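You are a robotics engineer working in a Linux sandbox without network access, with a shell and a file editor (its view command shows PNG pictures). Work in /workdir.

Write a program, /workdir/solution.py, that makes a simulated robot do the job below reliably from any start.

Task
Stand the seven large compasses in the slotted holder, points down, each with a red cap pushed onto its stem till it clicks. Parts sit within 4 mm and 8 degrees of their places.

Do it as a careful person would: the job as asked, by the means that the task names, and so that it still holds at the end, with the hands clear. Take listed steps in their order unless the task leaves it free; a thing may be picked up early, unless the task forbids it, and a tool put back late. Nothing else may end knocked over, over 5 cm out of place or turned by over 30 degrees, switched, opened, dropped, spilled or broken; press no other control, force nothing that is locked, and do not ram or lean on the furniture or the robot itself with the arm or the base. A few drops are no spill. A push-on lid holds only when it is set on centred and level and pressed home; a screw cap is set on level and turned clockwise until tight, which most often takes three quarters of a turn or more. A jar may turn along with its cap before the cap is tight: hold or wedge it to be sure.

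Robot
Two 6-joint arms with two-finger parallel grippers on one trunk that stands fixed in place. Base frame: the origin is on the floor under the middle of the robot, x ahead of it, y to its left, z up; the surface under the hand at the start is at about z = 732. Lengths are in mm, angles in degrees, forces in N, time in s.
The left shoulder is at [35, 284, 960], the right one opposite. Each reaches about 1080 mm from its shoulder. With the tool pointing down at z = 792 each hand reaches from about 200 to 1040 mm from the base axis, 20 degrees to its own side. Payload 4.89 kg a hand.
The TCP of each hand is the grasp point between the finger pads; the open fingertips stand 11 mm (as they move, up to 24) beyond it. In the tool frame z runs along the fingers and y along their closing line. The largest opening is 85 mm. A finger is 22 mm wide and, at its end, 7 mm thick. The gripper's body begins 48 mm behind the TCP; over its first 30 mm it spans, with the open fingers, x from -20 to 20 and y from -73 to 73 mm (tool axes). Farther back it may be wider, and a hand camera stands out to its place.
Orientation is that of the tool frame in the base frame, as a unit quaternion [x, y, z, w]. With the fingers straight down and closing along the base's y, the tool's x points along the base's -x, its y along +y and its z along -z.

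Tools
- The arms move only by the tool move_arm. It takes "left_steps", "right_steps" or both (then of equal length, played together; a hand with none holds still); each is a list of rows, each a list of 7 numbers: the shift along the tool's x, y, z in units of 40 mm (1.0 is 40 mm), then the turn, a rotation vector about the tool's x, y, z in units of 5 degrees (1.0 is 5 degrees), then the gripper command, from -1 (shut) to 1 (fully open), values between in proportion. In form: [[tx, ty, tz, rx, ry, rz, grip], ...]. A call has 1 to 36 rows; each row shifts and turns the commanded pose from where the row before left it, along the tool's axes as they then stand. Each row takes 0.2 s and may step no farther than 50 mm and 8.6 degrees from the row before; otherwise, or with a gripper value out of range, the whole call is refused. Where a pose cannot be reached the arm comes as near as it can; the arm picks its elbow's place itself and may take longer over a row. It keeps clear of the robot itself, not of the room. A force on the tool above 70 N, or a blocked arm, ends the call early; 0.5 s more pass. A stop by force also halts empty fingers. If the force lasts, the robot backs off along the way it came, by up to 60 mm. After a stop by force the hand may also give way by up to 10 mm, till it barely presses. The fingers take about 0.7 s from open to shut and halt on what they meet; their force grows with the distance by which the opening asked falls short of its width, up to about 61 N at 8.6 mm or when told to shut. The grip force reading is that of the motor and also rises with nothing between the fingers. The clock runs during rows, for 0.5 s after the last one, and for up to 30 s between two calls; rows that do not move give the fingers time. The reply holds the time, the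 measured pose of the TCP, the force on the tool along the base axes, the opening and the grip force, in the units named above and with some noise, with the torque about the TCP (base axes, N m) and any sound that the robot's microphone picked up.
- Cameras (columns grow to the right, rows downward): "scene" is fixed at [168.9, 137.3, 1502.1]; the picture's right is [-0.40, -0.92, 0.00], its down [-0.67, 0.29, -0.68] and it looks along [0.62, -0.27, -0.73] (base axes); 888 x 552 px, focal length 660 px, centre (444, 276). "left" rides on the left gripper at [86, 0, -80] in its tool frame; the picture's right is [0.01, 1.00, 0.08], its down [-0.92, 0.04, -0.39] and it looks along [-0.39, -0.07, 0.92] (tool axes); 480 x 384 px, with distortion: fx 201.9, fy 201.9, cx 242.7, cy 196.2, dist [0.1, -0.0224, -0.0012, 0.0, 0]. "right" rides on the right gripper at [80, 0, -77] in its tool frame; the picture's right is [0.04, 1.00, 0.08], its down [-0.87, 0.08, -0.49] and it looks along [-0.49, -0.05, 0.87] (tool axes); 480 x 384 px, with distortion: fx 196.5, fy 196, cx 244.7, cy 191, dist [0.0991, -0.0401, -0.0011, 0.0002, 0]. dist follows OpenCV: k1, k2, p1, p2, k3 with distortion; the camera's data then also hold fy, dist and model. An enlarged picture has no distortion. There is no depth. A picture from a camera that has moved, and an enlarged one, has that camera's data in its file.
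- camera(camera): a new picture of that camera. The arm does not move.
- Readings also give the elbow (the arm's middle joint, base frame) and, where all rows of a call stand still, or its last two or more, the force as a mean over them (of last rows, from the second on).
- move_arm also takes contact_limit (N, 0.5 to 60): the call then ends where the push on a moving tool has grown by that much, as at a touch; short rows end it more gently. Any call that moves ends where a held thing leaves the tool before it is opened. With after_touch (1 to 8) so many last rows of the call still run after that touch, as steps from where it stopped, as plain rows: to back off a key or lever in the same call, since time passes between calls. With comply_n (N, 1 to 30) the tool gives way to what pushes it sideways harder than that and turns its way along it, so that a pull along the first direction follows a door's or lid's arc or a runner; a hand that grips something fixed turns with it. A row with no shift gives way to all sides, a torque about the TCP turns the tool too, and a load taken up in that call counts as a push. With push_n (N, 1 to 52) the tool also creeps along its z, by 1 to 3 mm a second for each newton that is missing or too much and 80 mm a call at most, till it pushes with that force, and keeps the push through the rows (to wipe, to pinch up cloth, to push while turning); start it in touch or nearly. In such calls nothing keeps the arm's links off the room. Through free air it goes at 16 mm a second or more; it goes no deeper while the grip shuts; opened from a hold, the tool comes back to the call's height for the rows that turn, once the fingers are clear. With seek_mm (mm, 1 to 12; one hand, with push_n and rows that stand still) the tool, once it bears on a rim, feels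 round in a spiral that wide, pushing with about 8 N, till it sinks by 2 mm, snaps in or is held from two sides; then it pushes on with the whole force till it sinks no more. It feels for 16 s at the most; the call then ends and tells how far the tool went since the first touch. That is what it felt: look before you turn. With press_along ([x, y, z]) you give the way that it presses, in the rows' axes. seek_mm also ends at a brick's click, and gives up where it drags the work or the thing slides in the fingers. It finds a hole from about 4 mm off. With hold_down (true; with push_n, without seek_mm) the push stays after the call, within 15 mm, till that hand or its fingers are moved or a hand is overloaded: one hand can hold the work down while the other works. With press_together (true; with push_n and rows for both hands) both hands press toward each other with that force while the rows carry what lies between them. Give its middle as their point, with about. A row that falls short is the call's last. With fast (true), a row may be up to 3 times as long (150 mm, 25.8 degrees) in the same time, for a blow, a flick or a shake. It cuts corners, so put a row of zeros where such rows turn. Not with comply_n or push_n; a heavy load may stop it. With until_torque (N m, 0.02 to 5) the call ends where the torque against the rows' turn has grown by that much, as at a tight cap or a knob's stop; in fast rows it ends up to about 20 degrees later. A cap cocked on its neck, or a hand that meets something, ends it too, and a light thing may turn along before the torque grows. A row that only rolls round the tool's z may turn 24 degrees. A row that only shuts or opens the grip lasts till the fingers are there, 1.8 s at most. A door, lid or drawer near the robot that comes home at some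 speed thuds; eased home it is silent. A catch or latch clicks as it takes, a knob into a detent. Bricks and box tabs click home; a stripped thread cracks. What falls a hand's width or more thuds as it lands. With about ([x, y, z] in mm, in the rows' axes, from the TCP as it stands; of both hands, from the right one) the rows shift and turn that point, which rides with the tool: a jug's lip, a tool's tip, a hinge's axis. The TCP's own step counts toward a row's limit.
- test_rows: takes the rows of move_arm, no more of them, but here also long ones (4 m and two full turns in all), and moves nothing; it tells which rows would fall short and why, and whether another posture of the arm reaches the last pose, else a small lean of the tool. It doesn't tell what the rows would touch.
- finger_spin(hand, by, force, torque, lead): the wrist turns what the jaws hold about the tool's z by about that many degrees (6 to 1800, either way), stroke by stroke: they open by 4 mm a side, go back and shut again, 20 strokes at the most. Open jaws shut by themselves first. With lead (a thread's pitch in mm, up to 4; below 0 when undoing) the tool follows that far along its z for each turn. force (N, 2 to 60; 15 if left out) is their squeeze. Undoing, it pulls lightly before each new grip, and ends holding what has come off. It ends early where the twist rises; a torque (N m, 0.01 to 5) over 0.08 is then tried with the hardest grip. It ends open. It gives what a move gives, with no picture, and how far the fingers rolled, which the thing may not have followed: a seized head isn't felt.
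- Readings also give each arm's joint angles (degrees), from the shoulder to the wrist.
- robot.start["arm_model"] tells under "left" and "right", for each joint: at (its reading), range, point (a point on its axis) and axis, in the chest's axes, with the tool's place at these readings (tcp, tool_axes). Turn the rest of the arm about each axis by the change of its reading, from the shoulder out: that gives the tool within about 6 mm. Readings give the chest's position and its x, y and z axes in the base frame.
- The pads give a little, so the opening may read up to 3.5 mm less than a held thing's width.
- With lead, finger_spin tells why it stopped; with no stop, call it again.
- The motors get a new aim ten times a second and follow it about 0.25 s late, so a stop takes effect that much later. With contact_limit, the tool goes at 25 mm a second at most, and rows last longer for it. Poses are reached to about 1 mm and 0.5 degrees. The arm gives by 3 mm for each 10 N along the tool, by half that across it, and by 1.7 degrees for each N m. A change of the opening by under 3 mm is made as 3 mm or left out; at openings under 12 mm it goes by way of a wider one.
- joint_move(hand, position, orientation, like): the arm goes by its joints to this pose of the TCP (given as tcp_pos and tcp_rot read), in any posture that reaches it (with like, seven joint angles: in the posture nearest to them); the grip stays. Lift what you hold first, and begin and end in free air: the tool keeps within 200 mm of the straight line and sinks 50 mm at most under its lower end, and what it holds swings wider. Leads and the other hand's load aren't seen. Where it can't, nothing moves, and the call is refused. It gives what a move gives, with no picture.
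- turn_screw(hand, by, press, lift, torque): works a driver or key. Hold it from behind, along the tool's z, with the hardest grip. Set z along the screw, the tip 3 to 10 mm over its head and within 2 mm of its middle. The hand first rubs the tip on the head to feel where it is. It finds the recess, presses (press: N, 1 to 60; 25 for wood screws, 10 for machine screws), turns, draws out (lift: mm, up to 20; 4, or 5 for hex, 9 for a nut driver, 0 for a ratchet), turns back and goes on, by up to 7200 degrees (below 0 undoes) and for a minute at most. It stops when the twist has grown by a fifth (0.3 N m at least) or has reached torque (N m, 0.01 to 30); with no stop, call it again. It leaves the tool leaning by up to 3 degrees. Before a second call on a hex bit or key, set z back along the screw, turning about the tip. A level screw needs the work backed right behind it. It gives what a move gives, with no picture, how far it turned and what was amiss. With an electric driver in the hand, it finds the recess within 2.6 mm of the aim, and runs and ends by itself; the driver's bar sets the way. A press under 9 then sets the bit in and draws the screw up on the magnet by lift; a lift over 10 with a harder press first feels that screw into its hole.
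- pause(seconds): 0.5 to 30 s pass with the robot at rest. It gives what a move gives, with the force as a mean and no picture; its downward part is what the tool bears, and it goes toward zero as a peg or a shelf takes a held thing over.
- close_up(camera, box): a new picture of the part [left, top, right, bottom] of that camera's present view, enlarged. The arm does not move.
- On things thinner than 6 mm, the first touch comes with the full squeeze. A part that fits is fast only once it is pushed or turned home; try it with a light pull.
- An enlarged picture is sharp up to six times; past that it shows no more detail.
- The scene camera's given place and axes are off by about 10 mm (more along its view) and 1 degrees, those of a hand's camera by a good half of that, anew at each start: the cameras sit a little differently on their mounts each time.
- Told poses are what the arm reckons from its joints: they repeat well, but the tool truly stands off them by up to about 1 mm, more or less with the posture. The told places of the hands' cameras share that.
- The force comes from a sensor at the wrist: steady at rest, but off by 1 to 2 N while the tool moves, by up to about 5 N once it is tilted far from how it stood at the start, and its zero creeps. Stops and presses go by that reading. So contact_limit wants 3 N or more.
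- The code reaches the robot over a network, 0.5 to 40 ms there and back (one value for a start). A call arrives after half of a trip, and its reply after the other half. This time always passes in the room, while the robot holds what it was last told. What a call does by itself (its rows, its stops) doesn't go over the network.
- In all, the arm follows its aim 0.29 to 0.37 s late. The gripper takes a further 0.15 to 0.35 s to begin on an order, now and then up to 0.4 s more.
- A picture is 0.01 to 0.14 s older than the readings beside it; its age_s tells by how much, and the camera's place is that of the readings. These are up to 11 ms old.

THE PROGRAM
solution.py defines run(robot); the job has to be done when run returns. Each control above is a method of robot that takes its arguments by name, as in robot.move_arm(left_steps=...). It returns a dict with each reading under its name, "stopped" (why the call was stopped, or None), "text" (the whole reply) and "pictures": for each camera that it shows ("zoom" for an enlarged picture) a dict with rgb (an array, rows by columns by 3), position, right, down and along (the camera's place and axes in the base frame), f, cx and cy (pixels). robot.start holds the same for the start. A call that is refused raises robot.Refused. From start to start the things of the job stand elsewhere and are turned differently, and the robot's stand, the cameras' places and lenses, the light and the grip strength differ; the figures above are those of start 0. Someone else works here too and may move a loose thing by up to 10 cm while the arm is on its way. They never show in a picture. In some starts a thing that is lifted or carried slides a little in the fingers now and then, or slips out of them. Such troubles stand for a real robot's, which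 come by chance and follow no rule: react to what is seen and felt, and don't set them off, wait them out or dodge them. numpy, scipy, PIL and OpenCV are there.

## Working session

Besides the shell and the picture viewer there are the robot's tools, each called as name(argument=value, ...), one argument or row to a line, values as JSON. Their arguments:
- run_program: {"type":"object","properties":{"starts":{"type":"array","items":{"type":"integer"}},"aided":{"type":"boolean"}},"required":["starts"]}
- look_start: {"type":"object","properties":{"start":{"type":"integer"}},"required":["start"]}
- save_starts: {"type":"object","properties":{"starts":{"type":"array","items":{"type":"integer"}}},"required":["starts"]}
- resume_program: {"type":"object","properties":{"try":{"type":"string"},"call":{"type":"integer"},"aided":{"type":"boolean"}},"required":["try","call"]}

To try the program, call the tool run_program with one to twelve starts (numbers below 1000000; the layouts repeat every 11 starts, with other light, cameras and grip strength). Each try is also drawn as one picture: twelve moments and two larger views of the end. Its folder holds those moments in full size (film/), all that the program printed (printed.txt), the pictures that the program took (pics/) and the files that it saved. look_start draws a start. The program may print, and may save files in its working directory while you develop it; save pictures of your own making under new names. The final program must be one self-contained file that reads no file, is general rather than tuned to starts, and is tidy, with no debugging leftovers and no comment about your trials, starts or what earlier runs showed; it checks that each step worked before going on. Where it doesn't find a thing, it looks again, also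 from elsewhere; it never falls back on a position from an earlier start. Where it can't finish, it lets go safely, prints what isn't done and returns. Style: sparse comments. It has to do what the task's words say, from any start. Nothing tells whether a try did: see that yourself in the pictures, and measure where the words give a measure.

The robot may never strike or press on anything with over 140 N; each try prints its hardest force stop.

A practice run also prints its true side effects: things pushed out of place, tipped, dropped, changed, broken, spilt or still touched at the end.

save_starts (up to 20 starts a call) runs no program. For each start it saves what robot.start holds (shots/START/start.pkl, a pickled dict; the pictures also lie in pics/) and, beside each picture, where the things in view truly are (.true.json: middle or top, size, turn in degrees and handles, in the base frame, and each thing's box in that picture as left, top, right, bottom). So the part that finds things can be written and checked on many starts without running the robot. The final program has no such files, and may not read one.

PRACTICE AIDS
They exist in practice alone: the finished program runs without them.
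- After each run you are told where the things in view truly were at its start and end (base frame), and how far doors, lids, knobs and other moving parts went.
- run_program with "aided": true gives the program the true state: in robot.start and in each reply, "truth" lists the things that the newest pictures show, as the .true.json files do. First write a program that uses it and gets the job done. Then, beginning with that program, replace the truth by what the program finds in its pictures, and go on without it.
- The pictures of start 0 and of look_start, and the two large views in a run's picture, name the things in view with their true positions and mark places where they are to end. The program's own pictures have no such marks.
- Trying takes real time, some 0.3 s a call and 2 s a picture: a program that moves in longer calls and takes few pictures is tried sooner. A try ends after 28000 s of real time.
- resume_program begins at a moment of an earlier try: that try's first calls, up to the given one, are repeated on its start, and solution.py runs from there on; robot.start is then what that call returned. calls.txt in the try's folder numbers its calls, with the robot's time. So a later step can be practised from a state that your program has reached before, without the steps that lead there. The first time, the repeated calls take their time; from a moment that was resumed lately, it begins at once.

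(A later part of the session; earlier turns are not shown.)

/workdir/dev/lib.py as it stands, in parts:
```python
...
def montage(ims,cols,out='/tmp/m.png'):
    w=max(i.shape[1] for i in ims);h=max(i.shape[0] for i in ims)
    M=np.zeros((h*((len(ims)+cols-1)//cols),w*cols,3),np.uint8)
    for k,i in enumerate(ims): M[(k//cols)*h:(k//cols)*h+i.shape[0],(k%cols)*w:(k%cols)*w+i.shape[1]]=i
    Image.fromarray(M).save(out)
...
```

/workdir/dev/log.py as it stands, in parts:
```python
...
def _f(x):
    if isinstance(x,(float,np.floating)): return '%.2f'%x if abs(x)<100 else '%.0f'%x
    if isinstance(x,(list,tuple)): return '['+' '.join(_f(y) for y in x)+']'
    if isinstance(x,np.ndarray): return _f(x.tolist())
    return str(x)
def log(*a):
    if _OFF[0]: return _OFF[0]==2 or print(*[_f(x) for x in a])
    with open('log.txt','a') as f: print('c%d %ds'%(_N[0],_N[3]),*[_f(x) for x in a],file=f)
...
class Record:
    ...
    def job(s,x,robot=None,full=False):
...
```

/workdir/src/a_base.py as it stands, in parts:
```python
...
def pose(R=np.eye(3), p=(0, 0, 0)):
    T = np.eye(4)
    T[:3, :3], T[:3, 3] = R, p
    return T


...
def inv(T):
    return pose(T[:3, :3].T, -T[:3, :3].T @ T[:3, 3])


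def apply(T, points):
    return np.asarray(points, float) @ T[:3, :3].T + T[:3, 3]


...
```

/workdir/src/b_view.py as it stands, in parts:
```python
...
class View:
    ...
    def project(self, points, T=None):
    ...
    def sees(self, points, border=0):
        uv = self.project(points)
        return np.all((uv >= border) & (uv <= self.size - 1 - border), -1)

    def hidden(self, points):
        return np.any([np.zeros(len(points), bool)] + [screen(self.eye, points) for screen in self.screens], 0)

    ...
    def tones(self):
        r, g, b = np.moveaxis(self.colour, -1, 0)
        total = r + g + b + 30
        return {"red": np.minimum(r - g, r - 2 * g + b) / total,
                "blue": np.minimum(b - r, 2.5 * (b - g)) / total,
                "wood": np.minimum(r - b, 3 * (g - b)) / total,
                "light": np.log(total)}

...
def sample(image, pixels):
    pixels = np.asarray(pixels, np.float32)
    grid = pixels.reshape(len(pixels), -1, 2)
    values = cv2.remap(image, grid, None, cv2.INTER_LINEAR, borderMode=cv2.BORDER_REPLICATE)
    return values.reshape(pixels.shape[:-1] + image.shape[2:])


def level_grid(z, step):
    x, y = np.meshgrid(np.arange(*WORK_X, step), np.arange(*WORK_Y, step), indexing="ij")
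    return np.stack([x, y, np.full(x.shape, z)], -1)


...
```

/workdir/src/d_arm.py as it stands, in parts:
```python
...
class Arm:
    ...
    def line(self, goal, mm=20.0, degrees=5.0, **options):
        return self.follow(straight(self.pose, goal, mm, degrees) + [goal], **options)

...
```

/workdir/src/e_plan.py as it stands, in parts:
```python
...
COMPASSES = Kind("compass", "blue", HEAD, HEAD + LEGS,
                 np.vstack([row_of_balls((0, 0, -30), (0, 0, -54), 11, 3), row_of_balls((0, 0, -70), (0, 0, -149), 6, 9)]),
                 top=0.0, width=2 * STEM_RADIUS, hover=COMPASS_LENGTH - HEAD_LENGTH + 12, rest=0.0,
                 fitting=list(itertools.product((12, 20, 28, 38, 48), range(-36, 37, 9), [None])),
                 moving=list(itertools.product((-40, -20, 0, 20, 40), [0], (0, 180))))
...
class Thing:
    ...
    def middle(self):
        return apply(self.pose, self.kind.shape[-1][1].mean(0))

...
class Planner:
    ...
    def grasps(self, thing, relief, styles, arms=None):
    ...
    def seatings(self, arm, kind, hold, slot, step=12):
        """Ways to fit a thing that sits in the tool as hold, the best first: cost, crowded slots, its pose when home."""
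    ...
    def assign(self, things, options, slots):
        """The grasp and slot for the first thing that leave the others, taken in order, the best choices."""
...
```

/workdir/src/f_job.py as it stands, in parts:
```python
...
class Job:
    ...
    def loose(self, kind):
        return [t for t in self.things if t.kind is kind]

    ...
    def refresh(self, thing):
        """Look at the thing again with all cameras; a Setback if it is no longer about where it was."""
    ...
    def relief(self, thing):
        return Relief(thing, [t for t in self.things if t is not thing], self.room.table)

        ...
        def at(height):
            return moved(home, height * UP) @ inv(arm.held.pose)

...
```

run_program(
  starts=[3,5,6,7,8,9,10],
)

```text
start 3: the program ran to its end; ended at 70 s after 62 calls; force stops 0; side effects: none; picture: runs/023_start3/film.png
truly, at the start (base frame, mm): large compass middle [1067.0, -266.0, 759.0], turned 162.0 degrees; large compass middle [1014.0, -238.0, 758.0], turned -5.0 degrees; large compass middle [974.0, -254.0, 759.0], turned 172.0 degrees; large compass middle [936.0, -248.0, 759.0], turned 164.0 degrees; large compass middle [887.0, -227.0, 759.0], turned -7.0 degrees; large compass middle [836.0, -214.0, 758.0], turned 172.0 degrees; large compass middle [792.0, -217.0, 759.0], turned 168.0 degrees; red cap middle [697.0, -248.0, 744.0], turned 145.0 degrees; red cap middle [541.0, -366.0, 744.0], turned 1.0 degrees; red cap middle [616.0, -300.0, 750.0], turned -177.0 degrees; red cap middle [699.0, -144.0, 744.0], turned 105.0 degrees; red cap middle [865.0, -385.0, 744.0], turned 110.0 degrees; red cap middle [633.0, -126.0, 744.0], turned 43.0 degrees; red cap middle [559.0,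 -246.0, 750.0], turned 30.0 degrees; peg board middle [562.0, -274.0, 745.0], turned 172.0 degrees; pencil leg middle [794.0, -190.0, 758.0], turned to 0.0 degrees (shut 0.0, open 60.0)
truly, at the end (base frame, mm): large compass middle [1067.0, -266.0, 759.0], turned 162.0 degrees; large compass middle [1014.0, -238.0, 758.0], turned -5.0 degrees; large compass middle [974.0, -254.0, 759.0], turned 172.0 degrees; large compass middle [936.0, -248.0, 759.0], turned 164.0 degrees; large compass middle [887.0, -227.0, 759.0], turned -7.0 degrees; large compass middle [836.0, -214.0, 758.0], turned 172.0 degrees; large compass middle [792.0, -217.0, 759.0], turned 168.0 degrees; red cap middle [697.0, -248.0, 744.0], turned 145.0 degrees; red cap middle [541.0, -366.0, 744.0], turned 1.0 degrees; red cap middle [616.0, -300.0, 750.0], turned -177.0 degrees; red cap middle [699.0, -144.0, 744.0], turned 105.0 degrees; red cap middle [865.0, -385.0, 744.0], turned 110.0 degrees; red cap middle [633.0, -126.0, 744.0], turned 43.0 degrees; red cap middle [559.0, -246.0, 750.0], turned 30.0 degrees; peg board middle [562.0, -274.0, 745.0], turned 172.0 degrees; pencil leg middle [794.0, -190.0, 758.0], turned to 0.0 degrees (shut 0.0, open 60.0)
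truly, parts that move: pencil leg turns from 0 (shut) to 60 (open) degrees: 0 at the start, 0 to 0 on the way, 0 at the end; pencil leg turns from 0 (shut) to 60 (open) degrees: 0 at the start, 0 to 0 on the way, 0 at the end; pencil leg turns from 0 (shut) to 60 (open) degrees: 0 at the start, 0 to 0 on the way, 0 at the end; pencil leg turns from 0 (shut) to 60 (open) degrees: -0 at the start, -0 to -0 on the way, -0 at the end; pencil leg turns from 0 (shut) to 60 (open) degrees: 0 at the start, 0 to 0 on the way, 0 at the end

start 5: the program ran to its end; ended at 67 s after 63 calls; force stops 0; side effects: none; picture: runs/023_start5/film.png
truly, at the start (base frame, mm): large compass middle [1061.0, -200.0, 750.0], turned -176.0 degrees; large compass middle [1026.0, -202.0, 750.0], turned -6.0 degrees; large compass middle [982.0, -198.0, 750.0], turned 176.0 degrees; large compass middle [937.0, -201.0, 750.0], turned -176.0 degrees; large compass middle [900.0, -205.0, 750.0], turned -6.0 degrees; large compass middle [850.0, -188.0, 750.0], turned 176.0 degrees; large compass middle [807.0, -184.0, 750.0], turned 174.0 degrees; red cap middle [534.0, -180.0, 741.0], turned -180.0 degrees; red cap middle [529.0, -295.0, 735.0], turned -21.0 degrees; red cap middle [516.0, -234.0, 741.0], turned 126.0 degrees; red cap middle [515.0, -345.0, 735.0], turned 81.0 degrees; red cap middle [412.0, -154.0, 735.0], turned 49.0 degrees; red cap middle [435.0, -264.0, 735.0], turned 131.0 degrees; red cap middle [718.0, -264.0, 735.0], turned -97.0 degrees; leaflet middle [610.0, -542.0, 868.0], turned -173.0 degrees; peg board middle [574.0, -202.0, 736.0], turned -168.0 degrees
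truly, at the end (base frame, mm): large compass middle [1061.0, -200.0, 750.0], turned -176.0 degrees; large compass middle [1026.0, -202.0, 750.0], turned -6.0 degrees; large compass middle [982.0, -198.0, 750.0], turned 176.0 degrees; large compass middle [937.0, -201.0, 750.0], turned -176.0 degrees; large compass middle [900.0, -205.0, 750.0], turned -6.0 degrees; large compass middle [850.0, -188.0, 750.0], turned 176.0 degrees; large compass middle [807.0, -184.0, 750.0], turned 174.0 degrees; red cap middle [534.0, -180.0, 741.0], turned -180.0 degrees; red cap middle [529.0, -295.0, 735.0], turned -21.0 degrees; red cap middle [516.0, -234.0, 741.0], turned 126.0 degrees; red cap middle [515.0, -345.0, 735.0], turned 81.0 degrees; red cap middle [412.0, -154.0, 735.0], turned 49.0 degrees; red cap middle [435.0, -264.0, 735.0], turned 131.0 degrees; red cap middle [718.0, -264.0, 735.0], turned -97.0 degrees; peg board middle [574.0, -202.0, 736.0], turned -168.0 degrees; pencil leg middle [805.0, -157.0, 751.0], turned to -0.0 degrees (shut 0.0, open 60.0)
truly, parts that move: pencil leg turns from 0 (shut) to 60 (open) degrees: -0 at the start, -0 to -0 on the way, -0 at the end; pencil leg turns from 0 (shut) to 60 (open) degrees: -0 at the start, -0 to -0 on the way, -0 at the end; pencil leg turns from 0 (shut) to 60 (open) degrees: -0 at the start, -0 to -0 on the way, -0 at the end; pencil leg turns from 0 (shut) to 60 (open) degrees: -0 at the start, -0 to -0 on the way, -0 at the end; pencil leg turns from 0 (shut) to 60 (open) degrees: -0 at the start, -0 to -0 on the way, -0 at the end; pencil leg turns from 0 (shut) to 60 (open) degrees: -0 at the start, -0 to -0 on the way, -0 at the end

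start 6: the program ran to its end; ended at 75 s after 67 calls; force stops 0; side effects: none; picture: runs/023_start6/film.png
truly, at the start (base frame, mm): large compass middle [1023.0, -168.0, 758.0], turned 175.0 degrees; large compass middle [976.0, -160.0, 758.0], turned 2.0 degrees; large compass middle [918.0, -126.0, 758.0], turned 179.0 degrees; large compass middle [879.0, -147.0, 758.0], turned -176.0 degrees; large compass middle [842.0, -149.0, 758.0], turned -12.0 degrees; large compass middle [801.0, -137.0, 758.0], turned 170.0 degrees; large compass middle [764.0, -124.0, 758.0], turned 171.0 degrees; red cap middle [666.0, -5.0, 743.0], turned 92.0 degrees; red cap middle [567.0, -111.0, 749.0], turned 143.0 degrees; red cap middle [425.0, -252.0, 743.0], turned -115.0 degrees; red cap middle [600.0, -31.0, 743.0], turned -31.0 degrees; red cap middle [610.0, -225.0, 743.0], turned 28.0 degrees; red cap middle [695.0, -209.0, 743.0], turned 170.0 degrees; red cap middle [600.0, 68.0, 743.0], turned 2.0 degrees; leaflet middle [641.0, -451.0, 867.0], turned 176.0 degrees; peg board middle [580.0, -138.0, 744.0], turned 177.0 degrees
truly, at the end (base frame, mm): large compass middle [1023.0, -168.0, 758.0], turned 175.0 degrees; large compass middle [976.0, -160.0, 758.0], turned 2.0 degrees; large compass middle [918.0, -126.0, 758.0], turned 179.0 degrees; large compass middle [879.0, -147.0, 758.0], turned -176.0 degrees; large compass middle [842.0, -149.0, 758.0], turned -12.0 degrees; large compass middle [801.0, -137.0, 758.0], turned 170.0 degrees; large compass middle [764.0, -124.0, 758.0], turned 171.0 degrees; red cap middle [666.0, -5.0, 743.0], turned 92.0 degrees; red cap middle [567.0, -111.0, 749.0], turned 143.0 degrees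; red cap middle [425.0, -252.0, 743.0], turned -115.0 degrees; red cap middle [600.0, -31.0, 743.0], turned -31.0 degrees; red cap middle [610.0, -225.0, 743.0], turned 28.0 degrees; red cap middle [695.0, -209.0, 743.0], turned 170.0 degrees; red cap middle [600.0, 68.0, 743.0], turned 2.0 degrees; peg board middle [580.0, -138.0, 744.0], turned 177.0 degrees; pencil leg middle [764.0, -97.0, 758.0], turned to 0.0 degrees (shut 0.0, open 60.0)
truly, parts that move: pencil leg turns from 0 (shut) to 60 (open) degrees: 0 at the start, 0 to 0 on the way, 0 at the end; pencil leg turns from 0 (shut) to 60 (open) degrees: 0 at the start, 0 to 0 on the way, 0 at the end; pencil leg turns from 0 (shut) to 60 (open) degrees: 0 at the start, 0 to 0 on the way, 0 at the end; pencil leg turns from 0 (shut) to 60 (open) degrees: 0 at the start, 0 to 0 on the way, 0 at the end

start 7: the program ran to its end; ended at 70 s after 65 calls; force stops 0; side effects: none; picture: runs/023_start7/film.png
truly, at the start (base frame, mm): large compass middle [1048.0, -234.0, 752.0], turned 155.0 degrees; large compass middle [1012.0, -212.0, 752.0], turned -22.0 degrees; large compass middle [971.0, -190.0, 752.0], turned 160.0 degrees; large compass middle [929.0, -181.0, 752.0], turned 159.0 degrees; large compass middle [886.0, -178.0, 752.0], turned -15.0 degrees; large compass middle [855.0, -147.0, 752.0], turned 147.0 degrees; large compass middle [809.0, -148.0, 752.0], turned 148.0 degrees; red cap middle [676.0, -248.0, 743.0], turned 170.0 degrees; red cap middle [445.0, -132.0, 737.0], turned -71.0 degrees; red cap middle [618.0, -117.0, 737.0], turned -13.0 degrees; red cap middle [612.0, -162.0, 737.0], turned 20.0 degrees; red cap middle [717.0, -191.0,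 737.0], turned 120.0 degrees; red cap middle [712.0, -58.0, 737.0], turned 20.0 degrees; red cap middle [538.0, -290.0, 743.0], turned 155.0 degrees; peg board middle [599.0, -245.0, 738.0], turned -155.0 degrees; leaflet middle [801.0, -537.0, 864.0], turned -179.0 degrees
truly, at the end (base frame, mm): large compass middle [1048.0, -234.0, 752.0], turned 155.0 degrees; large compass middle [1012.0, -212.0, 752.0], turned -22.0 degrees; large compass middle [971.0, -190.0, 752.0], turned 160.0 degrees; large compass middle [929.0, -181.0, 752.0], turned 159.0 degrees; large compass middle [886.0, -178.0, 752.0], turned -15.0 degrees; large compass middle [855.0, -147.0, 752.0], turned 147.0 degrees; large compass middle [809.0, -148.0, 752.0], turned 148.0 degrees; red cap middle [676.0, -248.0, 743.0], turned 170.0 degrees; red cap middle [445.0, -132.0, 737.0], turned -71.0 degrees; red cap middle [618.0, -117.0, 737.0], turned -13.0 degrees; red cap middle [612.0, -162.0, 737.0], turned 20.0 degrees; red cap middle [717.0, -191.0, 737.0], turned 120.0 degrees; red cap middle [712.0, -58.0, 737.0], turned 20.0 degrees; red cap middle [538.0, -290.0, 743.0], turned 155.0 degrees; pencil leg middle [819.0, -123.0, 752.0], turned to 0.0 degrees (shut 0.0, open 60.0); pencil leg middle [866.0, -122.0, 752.0], turned to 0.0 degrees (shut 0.0, open 60.0)
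truly, parts that move: pencil leg turns from 0 (shut) to 60 (open) degrees: 0 at the start, 0 to 0 on the way, 0 at the end; pencil leg turns from 0 (shut) to 60 (open) degrees: 0 at the start, 0 to 0 on the way, 0 at the end; pencil leg turns from 0 (shut) to 60 (open) degrees: 0 at the start, 0 to 0 on the way, 0 at the end; pencil leg turns from 0 (shut) to 60 (open) degrees: 0 at the start, 0 to 0 on the way, 0 at the end; pencil leg turns from 0 (shut) to 60 (open) degrees: 0 at the start, 0 to 0 on the way, 0 at the end

start 8: the program ran to its end; ended at 95 s after 68 calls; force stops 0; side effects: none; picture: runs/023_start8/film.png
truly, at the start (base frame, mm): large compass middle [773.0, 225.0, 742.0], turned -96.0 degrees; large compass middle [743.0, 173.0, 742.0], turned 89.0 degrees; large compass middle [724.0, 141.0, 742.0], turned -97.0 degrees; large compass middle [737.0, 102.0, 742.0], turned -102.0 degrees; large compass middle [748.0, 47.0, 742.0], turned 87.0 degrees; large compass middle [726.0, -4.0, 742.0], turned -106.0 degrees; large compass middle [734.0, -52.0, 742.0], turned -99.0 degrees; red cap middle [903.0, -245.0, 726.0], turned -117.0 degrees; red cap middle [813.0, -245.0, 731.0], turned -143.0 degrees; red cap middle [869.0, -127.0, 726.0], turned -73.0 degrees; red cap middle [654.0, -293.0, 726.0], turned -102.0 degrees; red cap middle [701.0, -346.0, 726.0], turned 45.0 degrees; red cap middle [718.0, -87.0, 726.0], turned 172.0 degrees; red cap middle [795.0, -132.0, 731.0], turned 172.0 degrees; pencil leg middle [717.0, 178.0, 742.0], turned to 0.0 degrees (shut 0.0, open 60.0); pencil leg middle [696.0, 140.0, 742.0], turned to -0.0 degrees (shut 0.0, open 60.0)
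truly, at the end (base frame, mm): large compass middle [773.0, 225.0, 742.0], turned -96.0 degrees; large compass middle [743.0, 173.0, 742.0], turned 89.0 degrees; large compass middle [724.0, 141.0, 742.0], turned -97.0 degrees; large compass middle [737.0, 102.0, 742.0], turned -102.0 degrees; large compass middle [748.0, 47.0, 742.0], turned 87.0 degrees; large compass middle [726.0, -4.0, 742.0], turned -106.0 degrees; large compass middle [734.0, -52.0, 742.0], turned -99.0 degrees; red cap middle [903.0, -245.0, 726.0], turned -117.0 degrees; red cap middle [813.0, -245.0, 731.0], turned -143.0 degrees; red cap middle [869.0, -127.0, 726.0], turned -73.0 degrees; red cap middle [654.0, -293.0, 726.0], turned -102.0 degrees; red cap middle [701.0, -346.0, 726.0], turned 45.0 degrees; red cap middle [718.0, -87.0, 726.0], turned 172.0 degrees; red cap middle [795.0, -132.0, 731.0], turned 172.0 degrees; peg board middle [777.0, -209.0, 727.0], turned -106.0 degrees; pencil leg middle [746.0, 224.0, 742.0], turned to -0.0 degrees (shut 0.0, open 60.0)
truly, parts that move: pencil leg turns from 0 (shut) to 60 (open) degrees: 0 at the start, 0 to 0 on the way, 0 at the end; pencil leg turns from 0 (shut) to 60 (open) degrees: -0 at the start, -0 to -0 on the way, -0 at the end; pencil leg turns from 0 (shut) to 60 (open) degrees: 0 at the start, 0 to 0 on the way, 0 at the end; pencil leg turns from 0 (shut) to 60 (open) degrees: 0 at the start, 0 to 0 on the way, 0 at the end; pencil leg turns from 0 (shut) to 60 (open) degrees: 0 at the start, 0 to 0 on the way, -0 at the end; pencil leg turns from 0 (shut) to 60 (open) degrees: 0 at the start, 0 to 0 on the way, 0 at the end; pencil leg turns from 0 (shut) to 60 (open) degrees: -0 at the start, -0 to -0 on the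 way, -0 at the end; pencil leg turns from 0 (shut) to 60 (open) degrees: 0 at the start, 0 to 0 on the way, 0 at the end

start 9: the program ran to its end; ended at 83 s after 67 calls; force stops 0; side effects: none; picture: runs/023_start9/film.png
truly, at the start (base frame, mm): large compass middle [1014.0, -180.0, 754.0], turned 148.0 degrees; large compass middle [983.0, -169.0, 754.0], turned -42.0 degrees; large compass middle [929.0, -146.0, 754.0], turned 151.0 degrees; large compass middle [907.0, -123.0, 754.0], turned 141.0 degrees; large compass middle [855.0, -104.0, 754.0], turned -27.0 degrees; large compass middle [816.0, -75.0, 754.0], turned 146.0 degrees; large compass middle [775.0, -61.0, 754.0], turned 145.0 degrees; red cap middle [476.0, 57.0, 738.0], turned -86.0 degrees; red cap middle [573.0, -23.0, 738.0], turned -156.0 degrees; red cap middle [613.0, 94.0, 738.0], turned 57.0 degrees; red cap middle [534.0, -190.0, 738.0], turned 155.0 degrees; red cap middle [413.0, -205.0, 738.0], turned 111.0 degrees; red cap middle [505.0, 28.0, 738.0], turned 110.0 degrees; red cap middle [828.0, 34.0, 738.0], turned 148.0 degrees; leaflet middle [646.0, -423.0, 867.0], turned -175.0 degrees; peg board middle [558.0, -108.0, 739.0], turned -180.0 degrees
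truly, at the end (base frame, mm): large compass middle [1014.0, -180.0, 754.0], turned 148.0 degrees; large compass middle [983.0, -169.0, 754.0], turned -42.0 degrees; large compass middle [929.0, -146.0, 754.0], turned 151.0 degrees; large compass middle [907.0, -123.0, 754.0], turned 141.0 degrees; large compass middle [855.0, -104.0, 754.0], turned -27.0 degrees; large compass middle [816.0, -75.0, 754.0], turned 146.0 degrees; large compass middle [775.0, -61.0, 754.0], turned 145.0 degrees; red cap middle [476.0, 57.0, 738.0], turned -86.0 degrees; red cap middle [573.0, -23.0, 738.0], turned -156.0 degrees; red cap middle [613.0, 94.0, 738.0], turned 57.0 degrees; red cap middle [534.0, -190.0, 738.0], turned 155.0 degrees; red cap middle [413.0, -205.0, 738.0], turned 111.0 degrees; red cap middle [505.0, 28.0, 738.0], turned 110.0 degrees; red cap middle [828.0, 34.0, 738.0], turned 148.0 degrees; pencil leg middle [787.0, -36.0, 754.0], turned to 0.0 degrees (shut 0.0, open 60.0); pencil leg middle [828.0, -50.0, 754.0], turned to 0.0 degrees (shut 0.0, open 60.0)
truly, parts that move: pencil leg turns from 0 (shut) to 60 (open) degrees: 0 at the start, 0 to 0 on the way, 0 at the end; pencil leg turns from 0 (shut) to 60 (open) degrees: 0 at the start, 0 to 0 on the way, 0 at the end; pencil leg turns from 0 (shut) to 60 (open) degrees: 0 at the start, 0 to 0 on the way, 0 at the end; pencil leg turns from 0 (shut) to 60 (open) degrees: 0 at the start, 0 to 0 on the way, 0 at the end; pencil leg turns from 0 (shut) to 60 (open) degrees: 0 at the start, 0 to 0 on the way, 0 at the end

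start 10: the program ran to its end; ended at 72 s after 64 calls; force stops 0; side effects: none; picture: runs/023_start10/film.png
truly, at the start (base frame, mm): large compass middle [980.0, -40.0, 753.0], turned -171.0 degrees; large compass middle [942.0, -56.0, 752.0], turned 0.0 degrees; large compass middle [903.0, -66.0, 752.0], turned 173.0 degrees; large compass middle [858.0, -58.0, 752.0], turned -179.0 degrees; large compass middle [809.0, -66.0, 752.0], turned 6.0 degrees; large compass middle [773.0, -51.0, 753.0], turned -176.0 degrees; large compass middle [715.0, -73.0, 752.0], turned 172.0 degrees; red cap middle [627.0, -186.0, 736.0], turned 17.0 degrees; red cap middle [710.0, -198.0, 736.0], turned 178.0 degrees; red cap middle [444.0, -35.0, 736.0], turned 152.0 degrees; red cap middle [541.0, -54.0, 742.0], turned -98.0 degrees; red cap middle [435.0, -168.0, 736.0], turned 67.0 degrees; red cap middle [659.0, 29.0, 736.0], turned -104.0 degrees; red cap middle [467.0, -281.0, 736.0], turned 64.0 degrees; peg board middle [586.0, -59.0, 737.0], turned -177.0 degrees; pencil leg middle [714.0, -46.0, 753.0], turned to -0.0 degrees (shut 0.0, open 60.0)
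truly, at the end (base frame, mm): large compass middle [980.0, -40.0, 753.0], turned -171.0 degrees; large compass middle [942.0, -56.0, 752.0], turned 0.0 degrees; large compass middle [903.0, -66.0, 752.0], turned 173.0 degrees; large compass middle [858.0, -58.0, 752.0], turned -179.0 degrees; large compass middle [809.0, -66.0, 752.0], turned 6.0 degrees; large compass middle [773.0, -51.0, 753.0], turned -176.0 degrees; large compass middle [715.0, -73.0, 752.0], turned 172.0 degrees; red cap middle [627.0, -186.0, 736.0], turned 17.0 degrees; red cap middle [710.0, -198.0, 736.0], turned 178.0 degrees; red cap middle [444.0, -35.0, 736.0], turned 152.0 degrees; red cap middle [541.0, -54.0, 742.0], turned -98.0 degrees; red cap middle [435.0, -168.0, 736.0], turned 67.0 degrees; red cap middle [659.0, 29.0, 736.0], turned -104.0 degrees; red cap middle [467.0, -281.0, 736.0], turned 64.0 degrees; peg board middle [586.0, -59.0, 737.0], turned -177.0 degrees; pencil leg middle [714.0, -46.0, 753.0], turned to -0.0 degrees (shut 0.0, open 60.0)
truly, parts that move: pencil leg turns from 0 (shut) to 60 (open) degrees: -0 at the start, -0 to -0 on the way, -0 at the end; pencil leg turns from 0 (shut) to 60 (open) degrees: 0 at the start, 0 to 0 on the way, 0 at the end; pencil leg turns from 0 (shut) to 60 (open) degrees: -0 at the start, -0 to -0 on the way, -0 at the end; pencil leg turns from 0 (shut) to 60 (open) degrees: -0 at the start, -0 to -0 on the way, -0 at the end; pencil leg turns from 0 (shut) to 60 (open) degrees: 0 at the start, 0 to 0 on the way, 0 at the end; pencil leg turns from 0 (shut) to 60 (open) degrees: -0 at the start, -0 to -0 on the way, -0 at the end
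```

```bash
cd /workdir && for d in runs/023_*; do echo $d; grep -e 'cal ' -e 's holder' -e stock -e SETB -e real -e leaflet $d/log.txt | cut -c1-200; done
```

```text
runs/023_start10
c24 39s cal 733 14 0.33 [[-0.15 -0.27 -4.21 0.26 -0.07 1.02] [-5.83 -0.14 6.60 0.14 0.22 0.12] [2.69 -0.52 -0.81 -0.89 -0.64 0.26]]
c24 39s leaflet 15.12 [[-98.00 -200 0] [378 0 335]] [-0.00 -62.00 0.00 29.94 -2.23 -8.30]
c30 54s holder fit [1.00 1.00 1.00 1.00] [[0.05 -0.21 -0.65] [0.09 0.09 0.10] [-0.04 -0.07 0.22] [-0.10 0.19 0.30]]
c30 54s holder [707 -262 840] [1.00 0.01 0.00] 108
c45 57s stock compass [[985 -77.00 752] [774 -89.00 753] [811 -103 753] [857 -96.00 752] [897 -103 753] [942 -93.00 752] [708 -111 752]]
c64 71s stock cap [[626 -187 736] [708 -200 737] [659 28.00 736] [434 -168 736] [443 -36.00 737] [466 -282 734] [540 -55.00 742]]
c64 71s real 74.41
runs/023_start3
c24 43s cal 740 14 0.14 [[0.39 3.71 10.52 -0.32 -0.51 0.75] [1.32 2.43 -4.02 0.38 0.19 0.21] [1.64 2.00 4.00 -0.54 0.05 0.35]]
c24 43s leaflet 3.99 [[-154 -200 0] [366 0 335]] [0.00 -62.00 0.00 29.98 -1.31 -4.89]
c30 55s holder fit [0.98 0.99 1.00 1.00] [[-0.28 -0.18 0.27] [0.00 -0.49 -0.16] [0.11 0.13 -0.05] [0.17 0.55 -0.05]]
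c30 55s holder [742 -429 846] [1.00 0.03 0.00] 106
c46 61s stock compass [[926 -284 758] [968 -290 759] [1011 -275 757] [1057 -301 757] [783 -252 760] [881 -263 759] [830 -250 760]]
c62 69s stock cap [[863 -383 745] [632 -126 744] [616 -299 750] [698 -143 745] [559 -246 749] [541 -365 743] [697 -248 743]]
c62 69s real 76.00
runs/023_start5
c22 39s cal 729 10 0.19 [[-11.99 -0.12 6.06 -0.82 0.26 -1.21] [1.70 2.97 -6.76 -0.24 0.44 0.48] [2.22 -5.50 5.63 0.23 -0.23 -0.53]]
c22 39s leaflet 10.48 [[-386 -200 0] [106 0 335]] [0.00 -70.00 0.00 29.97 1.57 5.86]
c28 51s holder fit [0.99 0.98 1.00 1.00] [[-0.25 0.28 0.94] [-0.08 0.29 1.18] [0.11 -0.57 -0.80] [0.20 0.01 -1.32]]
c28 51s holder [740 -350 836] [1.00 0.01 -0.00] 106
c46 58s stock compass [[980 -237 747] [941 -240 747] [896 -243 748] [802 -222 749] [1022 -240 748] [846 -225 749] [1064 -238 748]]
c63 65s stock cap [[533 -180 740] [515 -234 740] [528 -296 733] [719 -267 731] [434 -265 734] [411 -155 734] [514 -346 734]]
c63 65s real 71.27
runs/023_start6
c24 42s cal 739 14 0.26 [[-3.02 -1.34 -7.46 -0.95 -0.22 0.60] [-3.42 4.50 14.08 0.34 -0.32 0.31] [-5.21 -7.77 -2.11 -0.09 0.15 0.21]]
c24 42s leaflet 12.60 [[-302 -200 0] [162 0 335]] [0.00 -78.00 0.00 29.99 -0.92 -3.42]
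c30 57s holder fit [0.97 0.98 1.00 1.00] [[0.06 -0.43 -0.09] [0.06 -0.51 -0.06] [-0.21 0.60 -0.26] [0.08 0.34 0.41]]
c30 57s holder [714 -278 845] [1.00 -0.01 -0.00] 107
c49 57s stock compass [[795 -174 758] [977 -197 758] [1019 -205 757] [758 -161 758] [834 -186 757] [880 -184 757] [917 -163 758]]
c67 75s stock cap [[598 -31.00 742] [694 -209 742] [609 -225 742] [599 69.00 744] [665 -4.00 743] [566 -110 749] [425 -253 743]]
c67 75s real 111
runs/023_start7
c24 41s cal 733 14 0.24 [[2.65 -6.02 -0.40 1.11 0.26 0.58] [-1.26 1.41 12.55 0.61 0.68 -0.02] [2.16 -0.06 -5.04 0.34 -0.04 -0.08]]
c24 41s leaflet 9.92 [[-234 -200 0] [246 0 335]] [0.00 -80.00 0.00 30.00 -0.39 -1.47]
c30 54s holder fit [1.00 1.00 1.00 1.00] [[-0.20 0.26 0.09] [-0.33 0.07 -0.14] [0.25 -0.18 -0.22] [0.29 -0.13 0.28]]
c30 54s holder [785 -356 839] [1.00 0.06 0.00] 106
c49 58s stock compass [[959 -226 751] [999 -247 751] [1033 -269 751] [917 -216 752] [790 -180 752] [835 -179 752] [876 -215 752]]
c65 69s stock cap [[612 -163 736] [618 -118 736] [717 -192 736] [445 -133 736] [676 -248 743] [713 -59.00 736] [537 -291 741]]
c65 69s real 74.06
runs/023_start8
c24 40s cal 722 14 0.24 [[8.49 3.26 14.18 0.07 -0.02 0.08] [-0.05 1.63 -11.49 0.34 -0.06 -0.03] [-2.02 -0.49 1.12 -0.45 0.20 0.48]]
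c24 40s leaflet 7.13 [[-250 -200 0] [206 0 335]] [-0.00 -90.00 0.00 29.98 -1.44 -5.37]
c30 57s holder fit [1.00 1.00 1.00 1.00] [[-0.09 0.04 0.22] [0.30 -0.39 -0.37] [-0.45 -0.73 0.53] [0.23 1.08 -0.36]]
c30 57s holder [953 -34.61 828] [0.03 1.00 0.00] 105
c48 69s stock compass [[761 136 741] [771 -58.00 740] [773 93.00 741] [809 221 741] [780 172 739] [785 45.00 741] [761 -14.00 740]]
c68 95s stock cap [[903 -244 725] [717 -86.00 725] [869 -127 726] [795 -130 731] [701 -346 724] [654 -293 724] [813 -244 730]]
c68 95s real 84.94
runs/023_start9
c24 41s cal 732 14 0.31 [[6.55 4.48 1.18 0.48 0.62 -0.83] [-8.74 -8.82 0.93 0.89 0.33 0.06] [-1.04 2.03 -1.27 -0.08 -0.49 -0.25]]
c24 41s leaflet 14.43 [[-306 -200 0] [174 0 335]] [0.00 -52.00 0.00 29.98 1.31 4.89]
c30 54s holder fit [1.00 1.00 1.00 1.00] [[1.04 0.92 0.63] [1.04 1.03 1.15] [-1.35 -1.08 -0.90] [-0.75 -0.89 -0.91]]
c30 54s holder [708 -260 840] [1.00 0.01 -0.00] 108
c49 58s stock compass [[958 -197 753] [882 -152 753] [909 -178 753] [752 -92.00 752] [795 -107 750] [993 -213 753] [836 -137 752]]
c67 82s stock cap [[532 -192 736] [503 27.00 737] [572 -24.00 736] [411 -206 736] [828 33.00 735] [474 57.00 737] [611 94.00 736]]
c67 82s real 113
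```

```bash
cd /workdir && cat > dev/plantest.py <<'E'
exec(open('/workdir/dev/lib.py').read())
def setup(k):
    rec=Record(('021' if k in(0,1,2,4) else '023')+f'_start{k}'); return rec.job(rec.at(0,'fit_one'),full=True)[0]
if __name__=='__main__':
  for k in map(int,sys.argv[1:]):
    j=setup(k); kind=COMPASSES; out=[f'== {k} n={len(j.loose(kind))}']; t0=time.time()
    while j.loose(kind):
        things=j.loose(kind)
        options={t:[g for g in j.grasps(t,kind.fitting)] for t in things}
        things=sorted((t for t in things if options[t]),key=lambda t:apply(inv(j.room.holder),t.middle)[1]); grasp=None
        for _ in things:
            grasp,slot=j.planner.assign(things,[options[t] for t in things],np.flatnonzero(~j.room.filled))
            if grasp: break
            things=things[1:]+things[:1]
        if not grasp: out.append('\n  STUCK '+_f([(t.middle.round(),len(o),len(j.grasps(t,kind.moving))) for t,o in options.items()])); break
        s=j.planner.seatings(grasp.arm,kind,inv(grasp.tool)@things[0].pose,slot)[0][0]
        out.append('| %d:%s%s %.1f s%d %.1f'%(things[0].middle[0],grasp.arm.name[0],grasp.style[:2],grasp.cost,slot,s))
        j.things.remove(things[0]); j.room.filled[slot]=True
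    print(' '.join(out),'t',round(time.time()-t0))
E
for k in 0 1 2 3 4 5 6 7 8 9 10; do echo $k; done | xargs -P 2 -n 1 python dev/plantest.py
```

```text
== 1 n=7 | 776:l(20, 0) 2.8 s2 0.0 | 763:l(12, 0) 4.5 s1 1.4 | 760:l(12, 0) 4.5 s0 1.4 | 762:l(20, 0) 4.6 s3 0.0 | 763:l(28, 0) 2.4 s4 0.0 | 762:l(28, 0) 2.5 s5 0.0 | 731:l(20, 0) 2.9 s6 0.0 t 13
== 0 n=7 | 943:r(28, 0) 2.4 s0 1.6 | 894:r(38, 0) 2.7 s1 0.0 | 850:r(38, 0) 2.1 s2 0.0 | 811:r(38, 18) 4.1 s3 0.0 | 986:r(28, -9) 3.9 s6 3.2 | 725:l(20, -9) 4.1 s4 0.0 | 768:l(20, -9) 4.1 s5 0.2 t 17
== 2 n=7 | 854:l(20, -18) 5.4 s0 0.0 | 815:l(20, -9) 4.2 s1 0.0 | 774:l(28, 0) 2.6 s2 0.0 
  STUCK [[[891 -64.00 755] 0 1] [[974 -74.00 755] 0 0] [[925 -77.00 755] 0 0] [[1013 -95.00 755] 0 0]] t 13
== 3 n=7 | 1057:r(20, -18) 5.4 s6 4.4 | 968:r(28, 0) 3.1 s1 3.2 | 925:r(20, -18) 5.5 s5 4.4 | 1011:r(28, -9) 4.8 s2 3.2 | 881:r(20, 18) 5.4 s0 2.9 | 783:r(28, 0) 2.5 s3 3.3 | 829:r(28, -9) 3.4 s4 3.2 t 13
== 5 n=7 
  STUCK [[[980 -237 747] 2 1] [[941 -240 747] 1 5] [[896 -243 748] 0 5] [[802 -222 749] 0 5] [[1022 -240 748] 2 0] [[846 -225 749] 0 4] [[1064 -238 748] 0 0]] t 8
== 4 n=7 | 945:r(12, 0) 4.5 s0 4.5 | 853:r(12, 9) 5.9 s2 4.0 | 985:r(20, -9) 4.4 s4 5.0 | 899:r(12, 9) 5.4 s3 5.3 | 813:r(12, 9) 5.1 s1 3.5 | 768:r(20, 0) 2.7 s5 4.1 
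  STUCK [[[1023 -175 753] 0 0]] t 16
== 6 n=7 | 977:r(12, -9) 5.2 s0 5.3 | 916:r(20, 9) 5.9 s1 0.7 
  STUCK [[[795 -174 758] 0 5] [[1019 -205 757] 0 0] [[758 -161 758] 0 7] [[834 -186 757] 0 3] [[880 -184 757] 0 3]] t 13
== 7 n=7 | 916:r(20, -27) 6.6 s6 3.6 | 876:r(20, -27) 6.9 s5 3.8 | 834:r(38, 0) 2.4 s3 0.4 | 789:r(38, 0) 2.4 s0 0.3 
  STUCK [[[959 -226 751] 0 1] [[999 -247 751] 0 0] [[1033 -269 751] 0 0]] t 16
== 8 n=7 | 808:l(12, 0) 3.5 s2 1.5 | 784:l(12, 9) 4.7 s1 1.5 | 779:l(20, 0) 3.0 s4 0.0 | 770:r(20, -9) 4.0 s0 0.0 | 773:l(12, 0) 3.4 s3 1.5 | 761:r(20, -9) 4.0 s5 0.0 | 760:l(20, 0) 2.7 s6 0.0 t 14
== 9 n=7 | 881:l(20, -27) 8.4 s0 0.1 | 835:l(20, -27) 7.6 s4 0.1 | 794:l(28, -9) 3.6 s5 0.0 | 752:l(38, 0) 2.2 s1 0.0 
  STUCK [[[958 -197 753] 0 2] [[909 -178 753] 0 0] [[993 -213 753] 0 0]] t 17
== 10 n=7 | 708:l(20, -9) 4.5 s5 0.0 | 897:r(28, 9) 4.6 s1 0.1 | 811:r(20, 9) 4.1 s0 0.6 | 857:r(28, 9) 4.1 s2 0.0 | 942:r(28, 0) 3.2 s4 1.9 | 774:r(28, 18) 4.7 s3 0.1 
  STUCK [[[985 -77.00 752] 1 0]] t 11
```

```bash
cd /workdir && cat > /tmp/t3.py <<'E'
__name__='x'
exec(open('/workdir/dev/plantest.py').read())
import warnings; warnings.simplefilter('ignore')
ims=[]
for k in range(11):
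    j=setup(k); grid=level_grid(j.room.table,5); pts=grid.reshape(-1,3); C=[];G=[]
    for v in j.overview:
        shown=(v.sees(pts)&~v.hidden(pts)).reshape(grid.shape[:2])
        C.append(np.where(shown[...,None],sample(v.colour,v.project(grid)),np.nan))
        G.append(np.where(shown,ndimage.gaussian_gradient_magnitude(sample(v.tones['light'],v.project(grid)),1),np.nan))
    c=np.nan_to_num(np.nanmedian(C,0)); g=np.nan_to_num(np.nanmedian(G,0),nan=1)
    c=np.clip(c,0,255).astype(np.uint8); c[g>0.015,0]=200; c[g>0.025]=(255,255,0)
    ims.append(cv2.resize(c[::-1,::-1],None,fx=1.5,fy=1.5))
montage(ims,4)
E
python /tmp/t3.py
```

```text
(no output)
```

View /tmp/m.png

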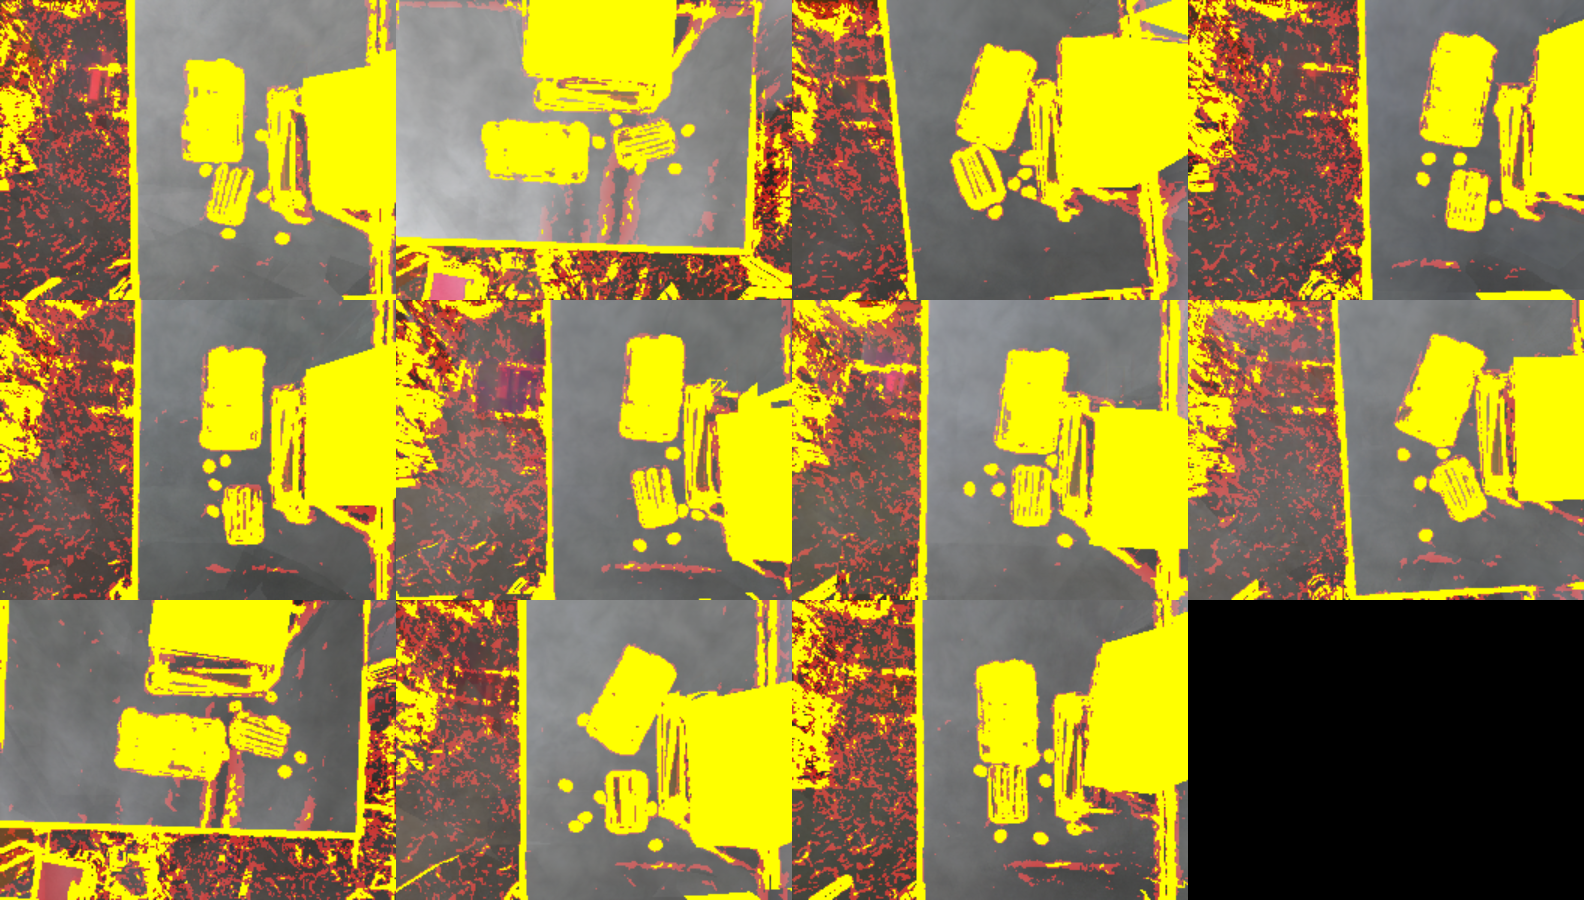

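```bash
cd /workdir && for s in 0 1; do grep -e SETBACK -e 's take cap' -e MOVE runs/021_start$s/log.txt | cut -c1-150 | sed 's/\[run w work.*//' ; echo; done; cat > /tmp/t4.py <<'E'
exec(open('/workdir/dev/lib.py').read())
import re
ims=[]
for s in (0,1):
    rec=Record(f'021_start{s}')
    for l in open(f'runs/021_start{s}/log.txt'):
        if 'no room for the f' in l:
            n=int(l.split()[0][1:]); x=[x for x in rec.snaps if x['n']<n and x['name']=='refresh'][-1]
            j,(t,)=rec.job(x,full=True); r0=j.relief(t); p0=t.pose; _OFF[0]=2; j.refresh(t); r1=j.relief(t); _OFF[0]=True
            print(s,n,t.kind.name,p0[:3,3],t.pose[:3,3],t.pose[2,2].round(2),r0.height.min().round(1),r1.height.min().round(1),[v.camera.name for v in t.views])
            for r in (r0,r1):
                im=np.clip((r.height-r.height.min())*20,0,255).astype(np.uint8); im=np.dstack([im]*3)
                cv2.line(im,*[tuple(np.int32(e[:2]-r.corner).tolist()) for e in t.ends],(255,0,0),3); im[0]=im[:,0]=(0,255,0)
                ims.append(cv2.resize(im,None,fx=1.5,fy=1.5,interpolation=0))
montage(ims,8)
E
python /tmp/t4.py
```

```text
c112 113s SETBACK the compass does not go into its slot 
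c418 595s take cap right [38 0 None] 20 depth 4.00 0.70 True [-1.40 1.60 1.50] [-0.80 0.40 -0.66]
c475 691s SETBACK the cap does not go onto its stem 
c572 807s take cap right [38 12 None] 20 depth 5.50 3.41 True [-1.60 1.30 1.00] [-0.42 0.44 -0.82]
c623 890s take cap right [38 0 None] 20 depth 4.00 0.32 True [-0.60 0.70 1.50] [-0.78 0.64 -0.73]
c657 954s take cap right [38 0 None] 20 depth 4.00 -0.43 True [-1.80 1.40 1.00] [-0.00 -0.02 -0.10]
c696 1029s take cap right [38 0 None] 20 depth 4.00 1.40 True [-1.50 1.00 1.40] [-0.57 0.36 -0.81]
c743 1110s take cap right [38 0 None] 20 depth 4.00 -0.64 True [-1.20 0.50 0.60] [0.15 0.29 -0.23]
c790 1192s take cap right [38 0 None] 20 depth 4.00 -1.03 True [-1.90 1.60 0.70] [-0.01 -0.01 -0.10]
c790 1192s SETBACK the fingers met something 
c854 1272s take cap right [38 0 None] 20 depth 4.00 0.70 True [1.20 -2.10 0.70] [-0.37 0.26 -0.49]
c900 1351s take cap left [12 0 None] 20 depth 4.00 -1.43 True [0.40 0.00 -0.50] [-0.52 0.20 -0.15]
c900 1351s SETBACK the fingers met something 
c958 1426s SETBACK no room for the fingers 
c1008 1482s MOVE [432 -284 734] left [0 0 180] 12.21
c1010 1488s SETBACK no clear way 
c1063 1548s MOVE [433 -284 734] left [0 0 270] 15.23
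c1065 1554s SETBACK no clear way 
c1117 1613s MOVE [432 -284 734] left [0 0 90] 18.23
c1119 1619s SETBACK no clear way 
c1171 1674s MOVE [432 -283 734] left [-20 0 0] 23.75
c1173 1681s SETBACK no clear way 

c145 228s SETBACK no room for the fingers 
c355 537s SETBACK no room for the fingers 
c438 640s take cap right [38 0 None] 20 depth 4.00 -1.49 True [2.10 -0.20 1.40] [1.08 0.24 0.13]
c438 640s SETBACK the fingers met something 
c513 728s take cap right [38 0 None] 20 depth 4.00 0.01 True [-1.20 1.90 0.10] [0.56 1.17 -0.55]
c542 784s take cap left [38 0 None] 20 depth 4.00 -1.23 True [0.70 3.10 0.80] [-0.77 -0.08 -0.56]
c542 784s SETBACK the fingers met something 
c621 887s take cap right [38 0 None] 20 depth 4.00 -0.95 True [1.40 1.20 0.80] [0.24 1.05 -0.34]
c663 943s SETBACK no room for the fingers 
c738 1035s SETBACK no room for the fingers 
c805 1113s take cap left [12 0 None] 20 depth 4.00 2.97 True [-1.10 -0.80 0.50] [0.04 -0.14 -0.38]
c836 1168s take cap left [12 0 None] 20 depth 4.00 0.97 True [-0.30 0.90 0.30] [-0.64 0.27 -0.46]
c870 1221s SETBACK no room for the fingers 
c937 1312s SETBACK no room for the fingers 
c990 1372s MOVE [828 -74.94 725] left [-20 0 90] 5.12
c996 1392s take cap left [-20 0 90] 32 depth 4.00 0.72 True [0.40 1.70 -0.10] [0.07 -0.05 -0.09]
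c1016 1433s take cap left [38 0 None] 20 depth 4.00 2.20 True [0.90 2.80 -0.30] [0.21 -0.29 -0.01]
c1040 1467s MOVE [773 -243 730] right [0 0 270] 8.54
c1044 1474s SETBACK no room for the fingers 
c1098 1545s MOVE [689 -117 730] right [0 0 180] 11.49
c1103 1554s SETBACK no room for the fingers 
c1151 1606s MOVE [773 -243 729] right [0 0 90] 11.57
c1156 1616s SETBACK no room for the fingers 
c1210 1680s MOVE [689 -117 730] left [0 0 270] 14.48
c1216 1696s take cap left [0 0 270] 32 depth 4.00 2.53 True [-0.50 0.20 -0.10] [-0.45 -0.25 -0.43]
c1235 1740s take cap right [38 0 None] 20 depth 4.00 -0.14 True [1.00 0.80 1.30] [1.05 0.55 -0.09]
c1271 1782s SETBACK the cap does not go onto its stem 
c1344 1902s take cap right [38 0 None] 20 depth 4.00 -1.01 True [1.40 -0.30 1.10] [1.03 0.10 0.18]
c1344 1902s SETBACK the fingers met something 
c1409 1993s take cap right [12 0 None] 20 depth 4.00 -1.32 True [1.40 -0.30 2.00] [-0.02 -0.04 -0.17]
c1409 1993s SETBACK the fingers met something 

0 958 cap [ 432.46 -283.8   734.23] [ 430.63 -282.42  731.75] 0.0 729.7 727.2 ['right']
1 145 compass [802.43 174.64 739.45] [802.35 174.99 740.28] -0.0 721.1 721.1 ['scene', 'right', 'left']
1 355 cap [ 688.97 -116.95  730.48] [ 689.71 -118.58  728.31] -0.0 720.0 723.8 ['right', 'left']
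1 663 cap [ 772.6  -242.47  729.8 ] [ 771.62 -241.68  726.36] -0.0 719.3 721.9 ['right']
1 738 cap [ 689.09 -116.91  730.02] [ 689.47 -116.68  727.26] -0.0 719.5 722.8 ['right', 'left']
1 870 cap [ 772.18 -241.32  731.06] [ 772.05 -240.99  726.76] -0.0 720.6 722.2 ['right']
1 937 cap [ 689.04 -116.89  730.2 ] [ 688.79 -119.3   727.6 ] 0.0 719.7 723.1 ['right']
1 1044 cap [ 772.72 -242.6   729.63] [ 772.22 -242.7   728.51] -0.0 719.1 724.0 ['scene', 'right']
1 1103 cap [ 689.1  -116.97  730.05] [ 690.82 -119.02  726.4 ] 0.0 719.6 721.9 ['scene', 'right', 'left']
1 1156 cap [ 772.89 -242.59  729.39] [ 773.27 -242.5   728.6 ] -0.0 718.9 724.1 ['scene', 'right', 'left']
```

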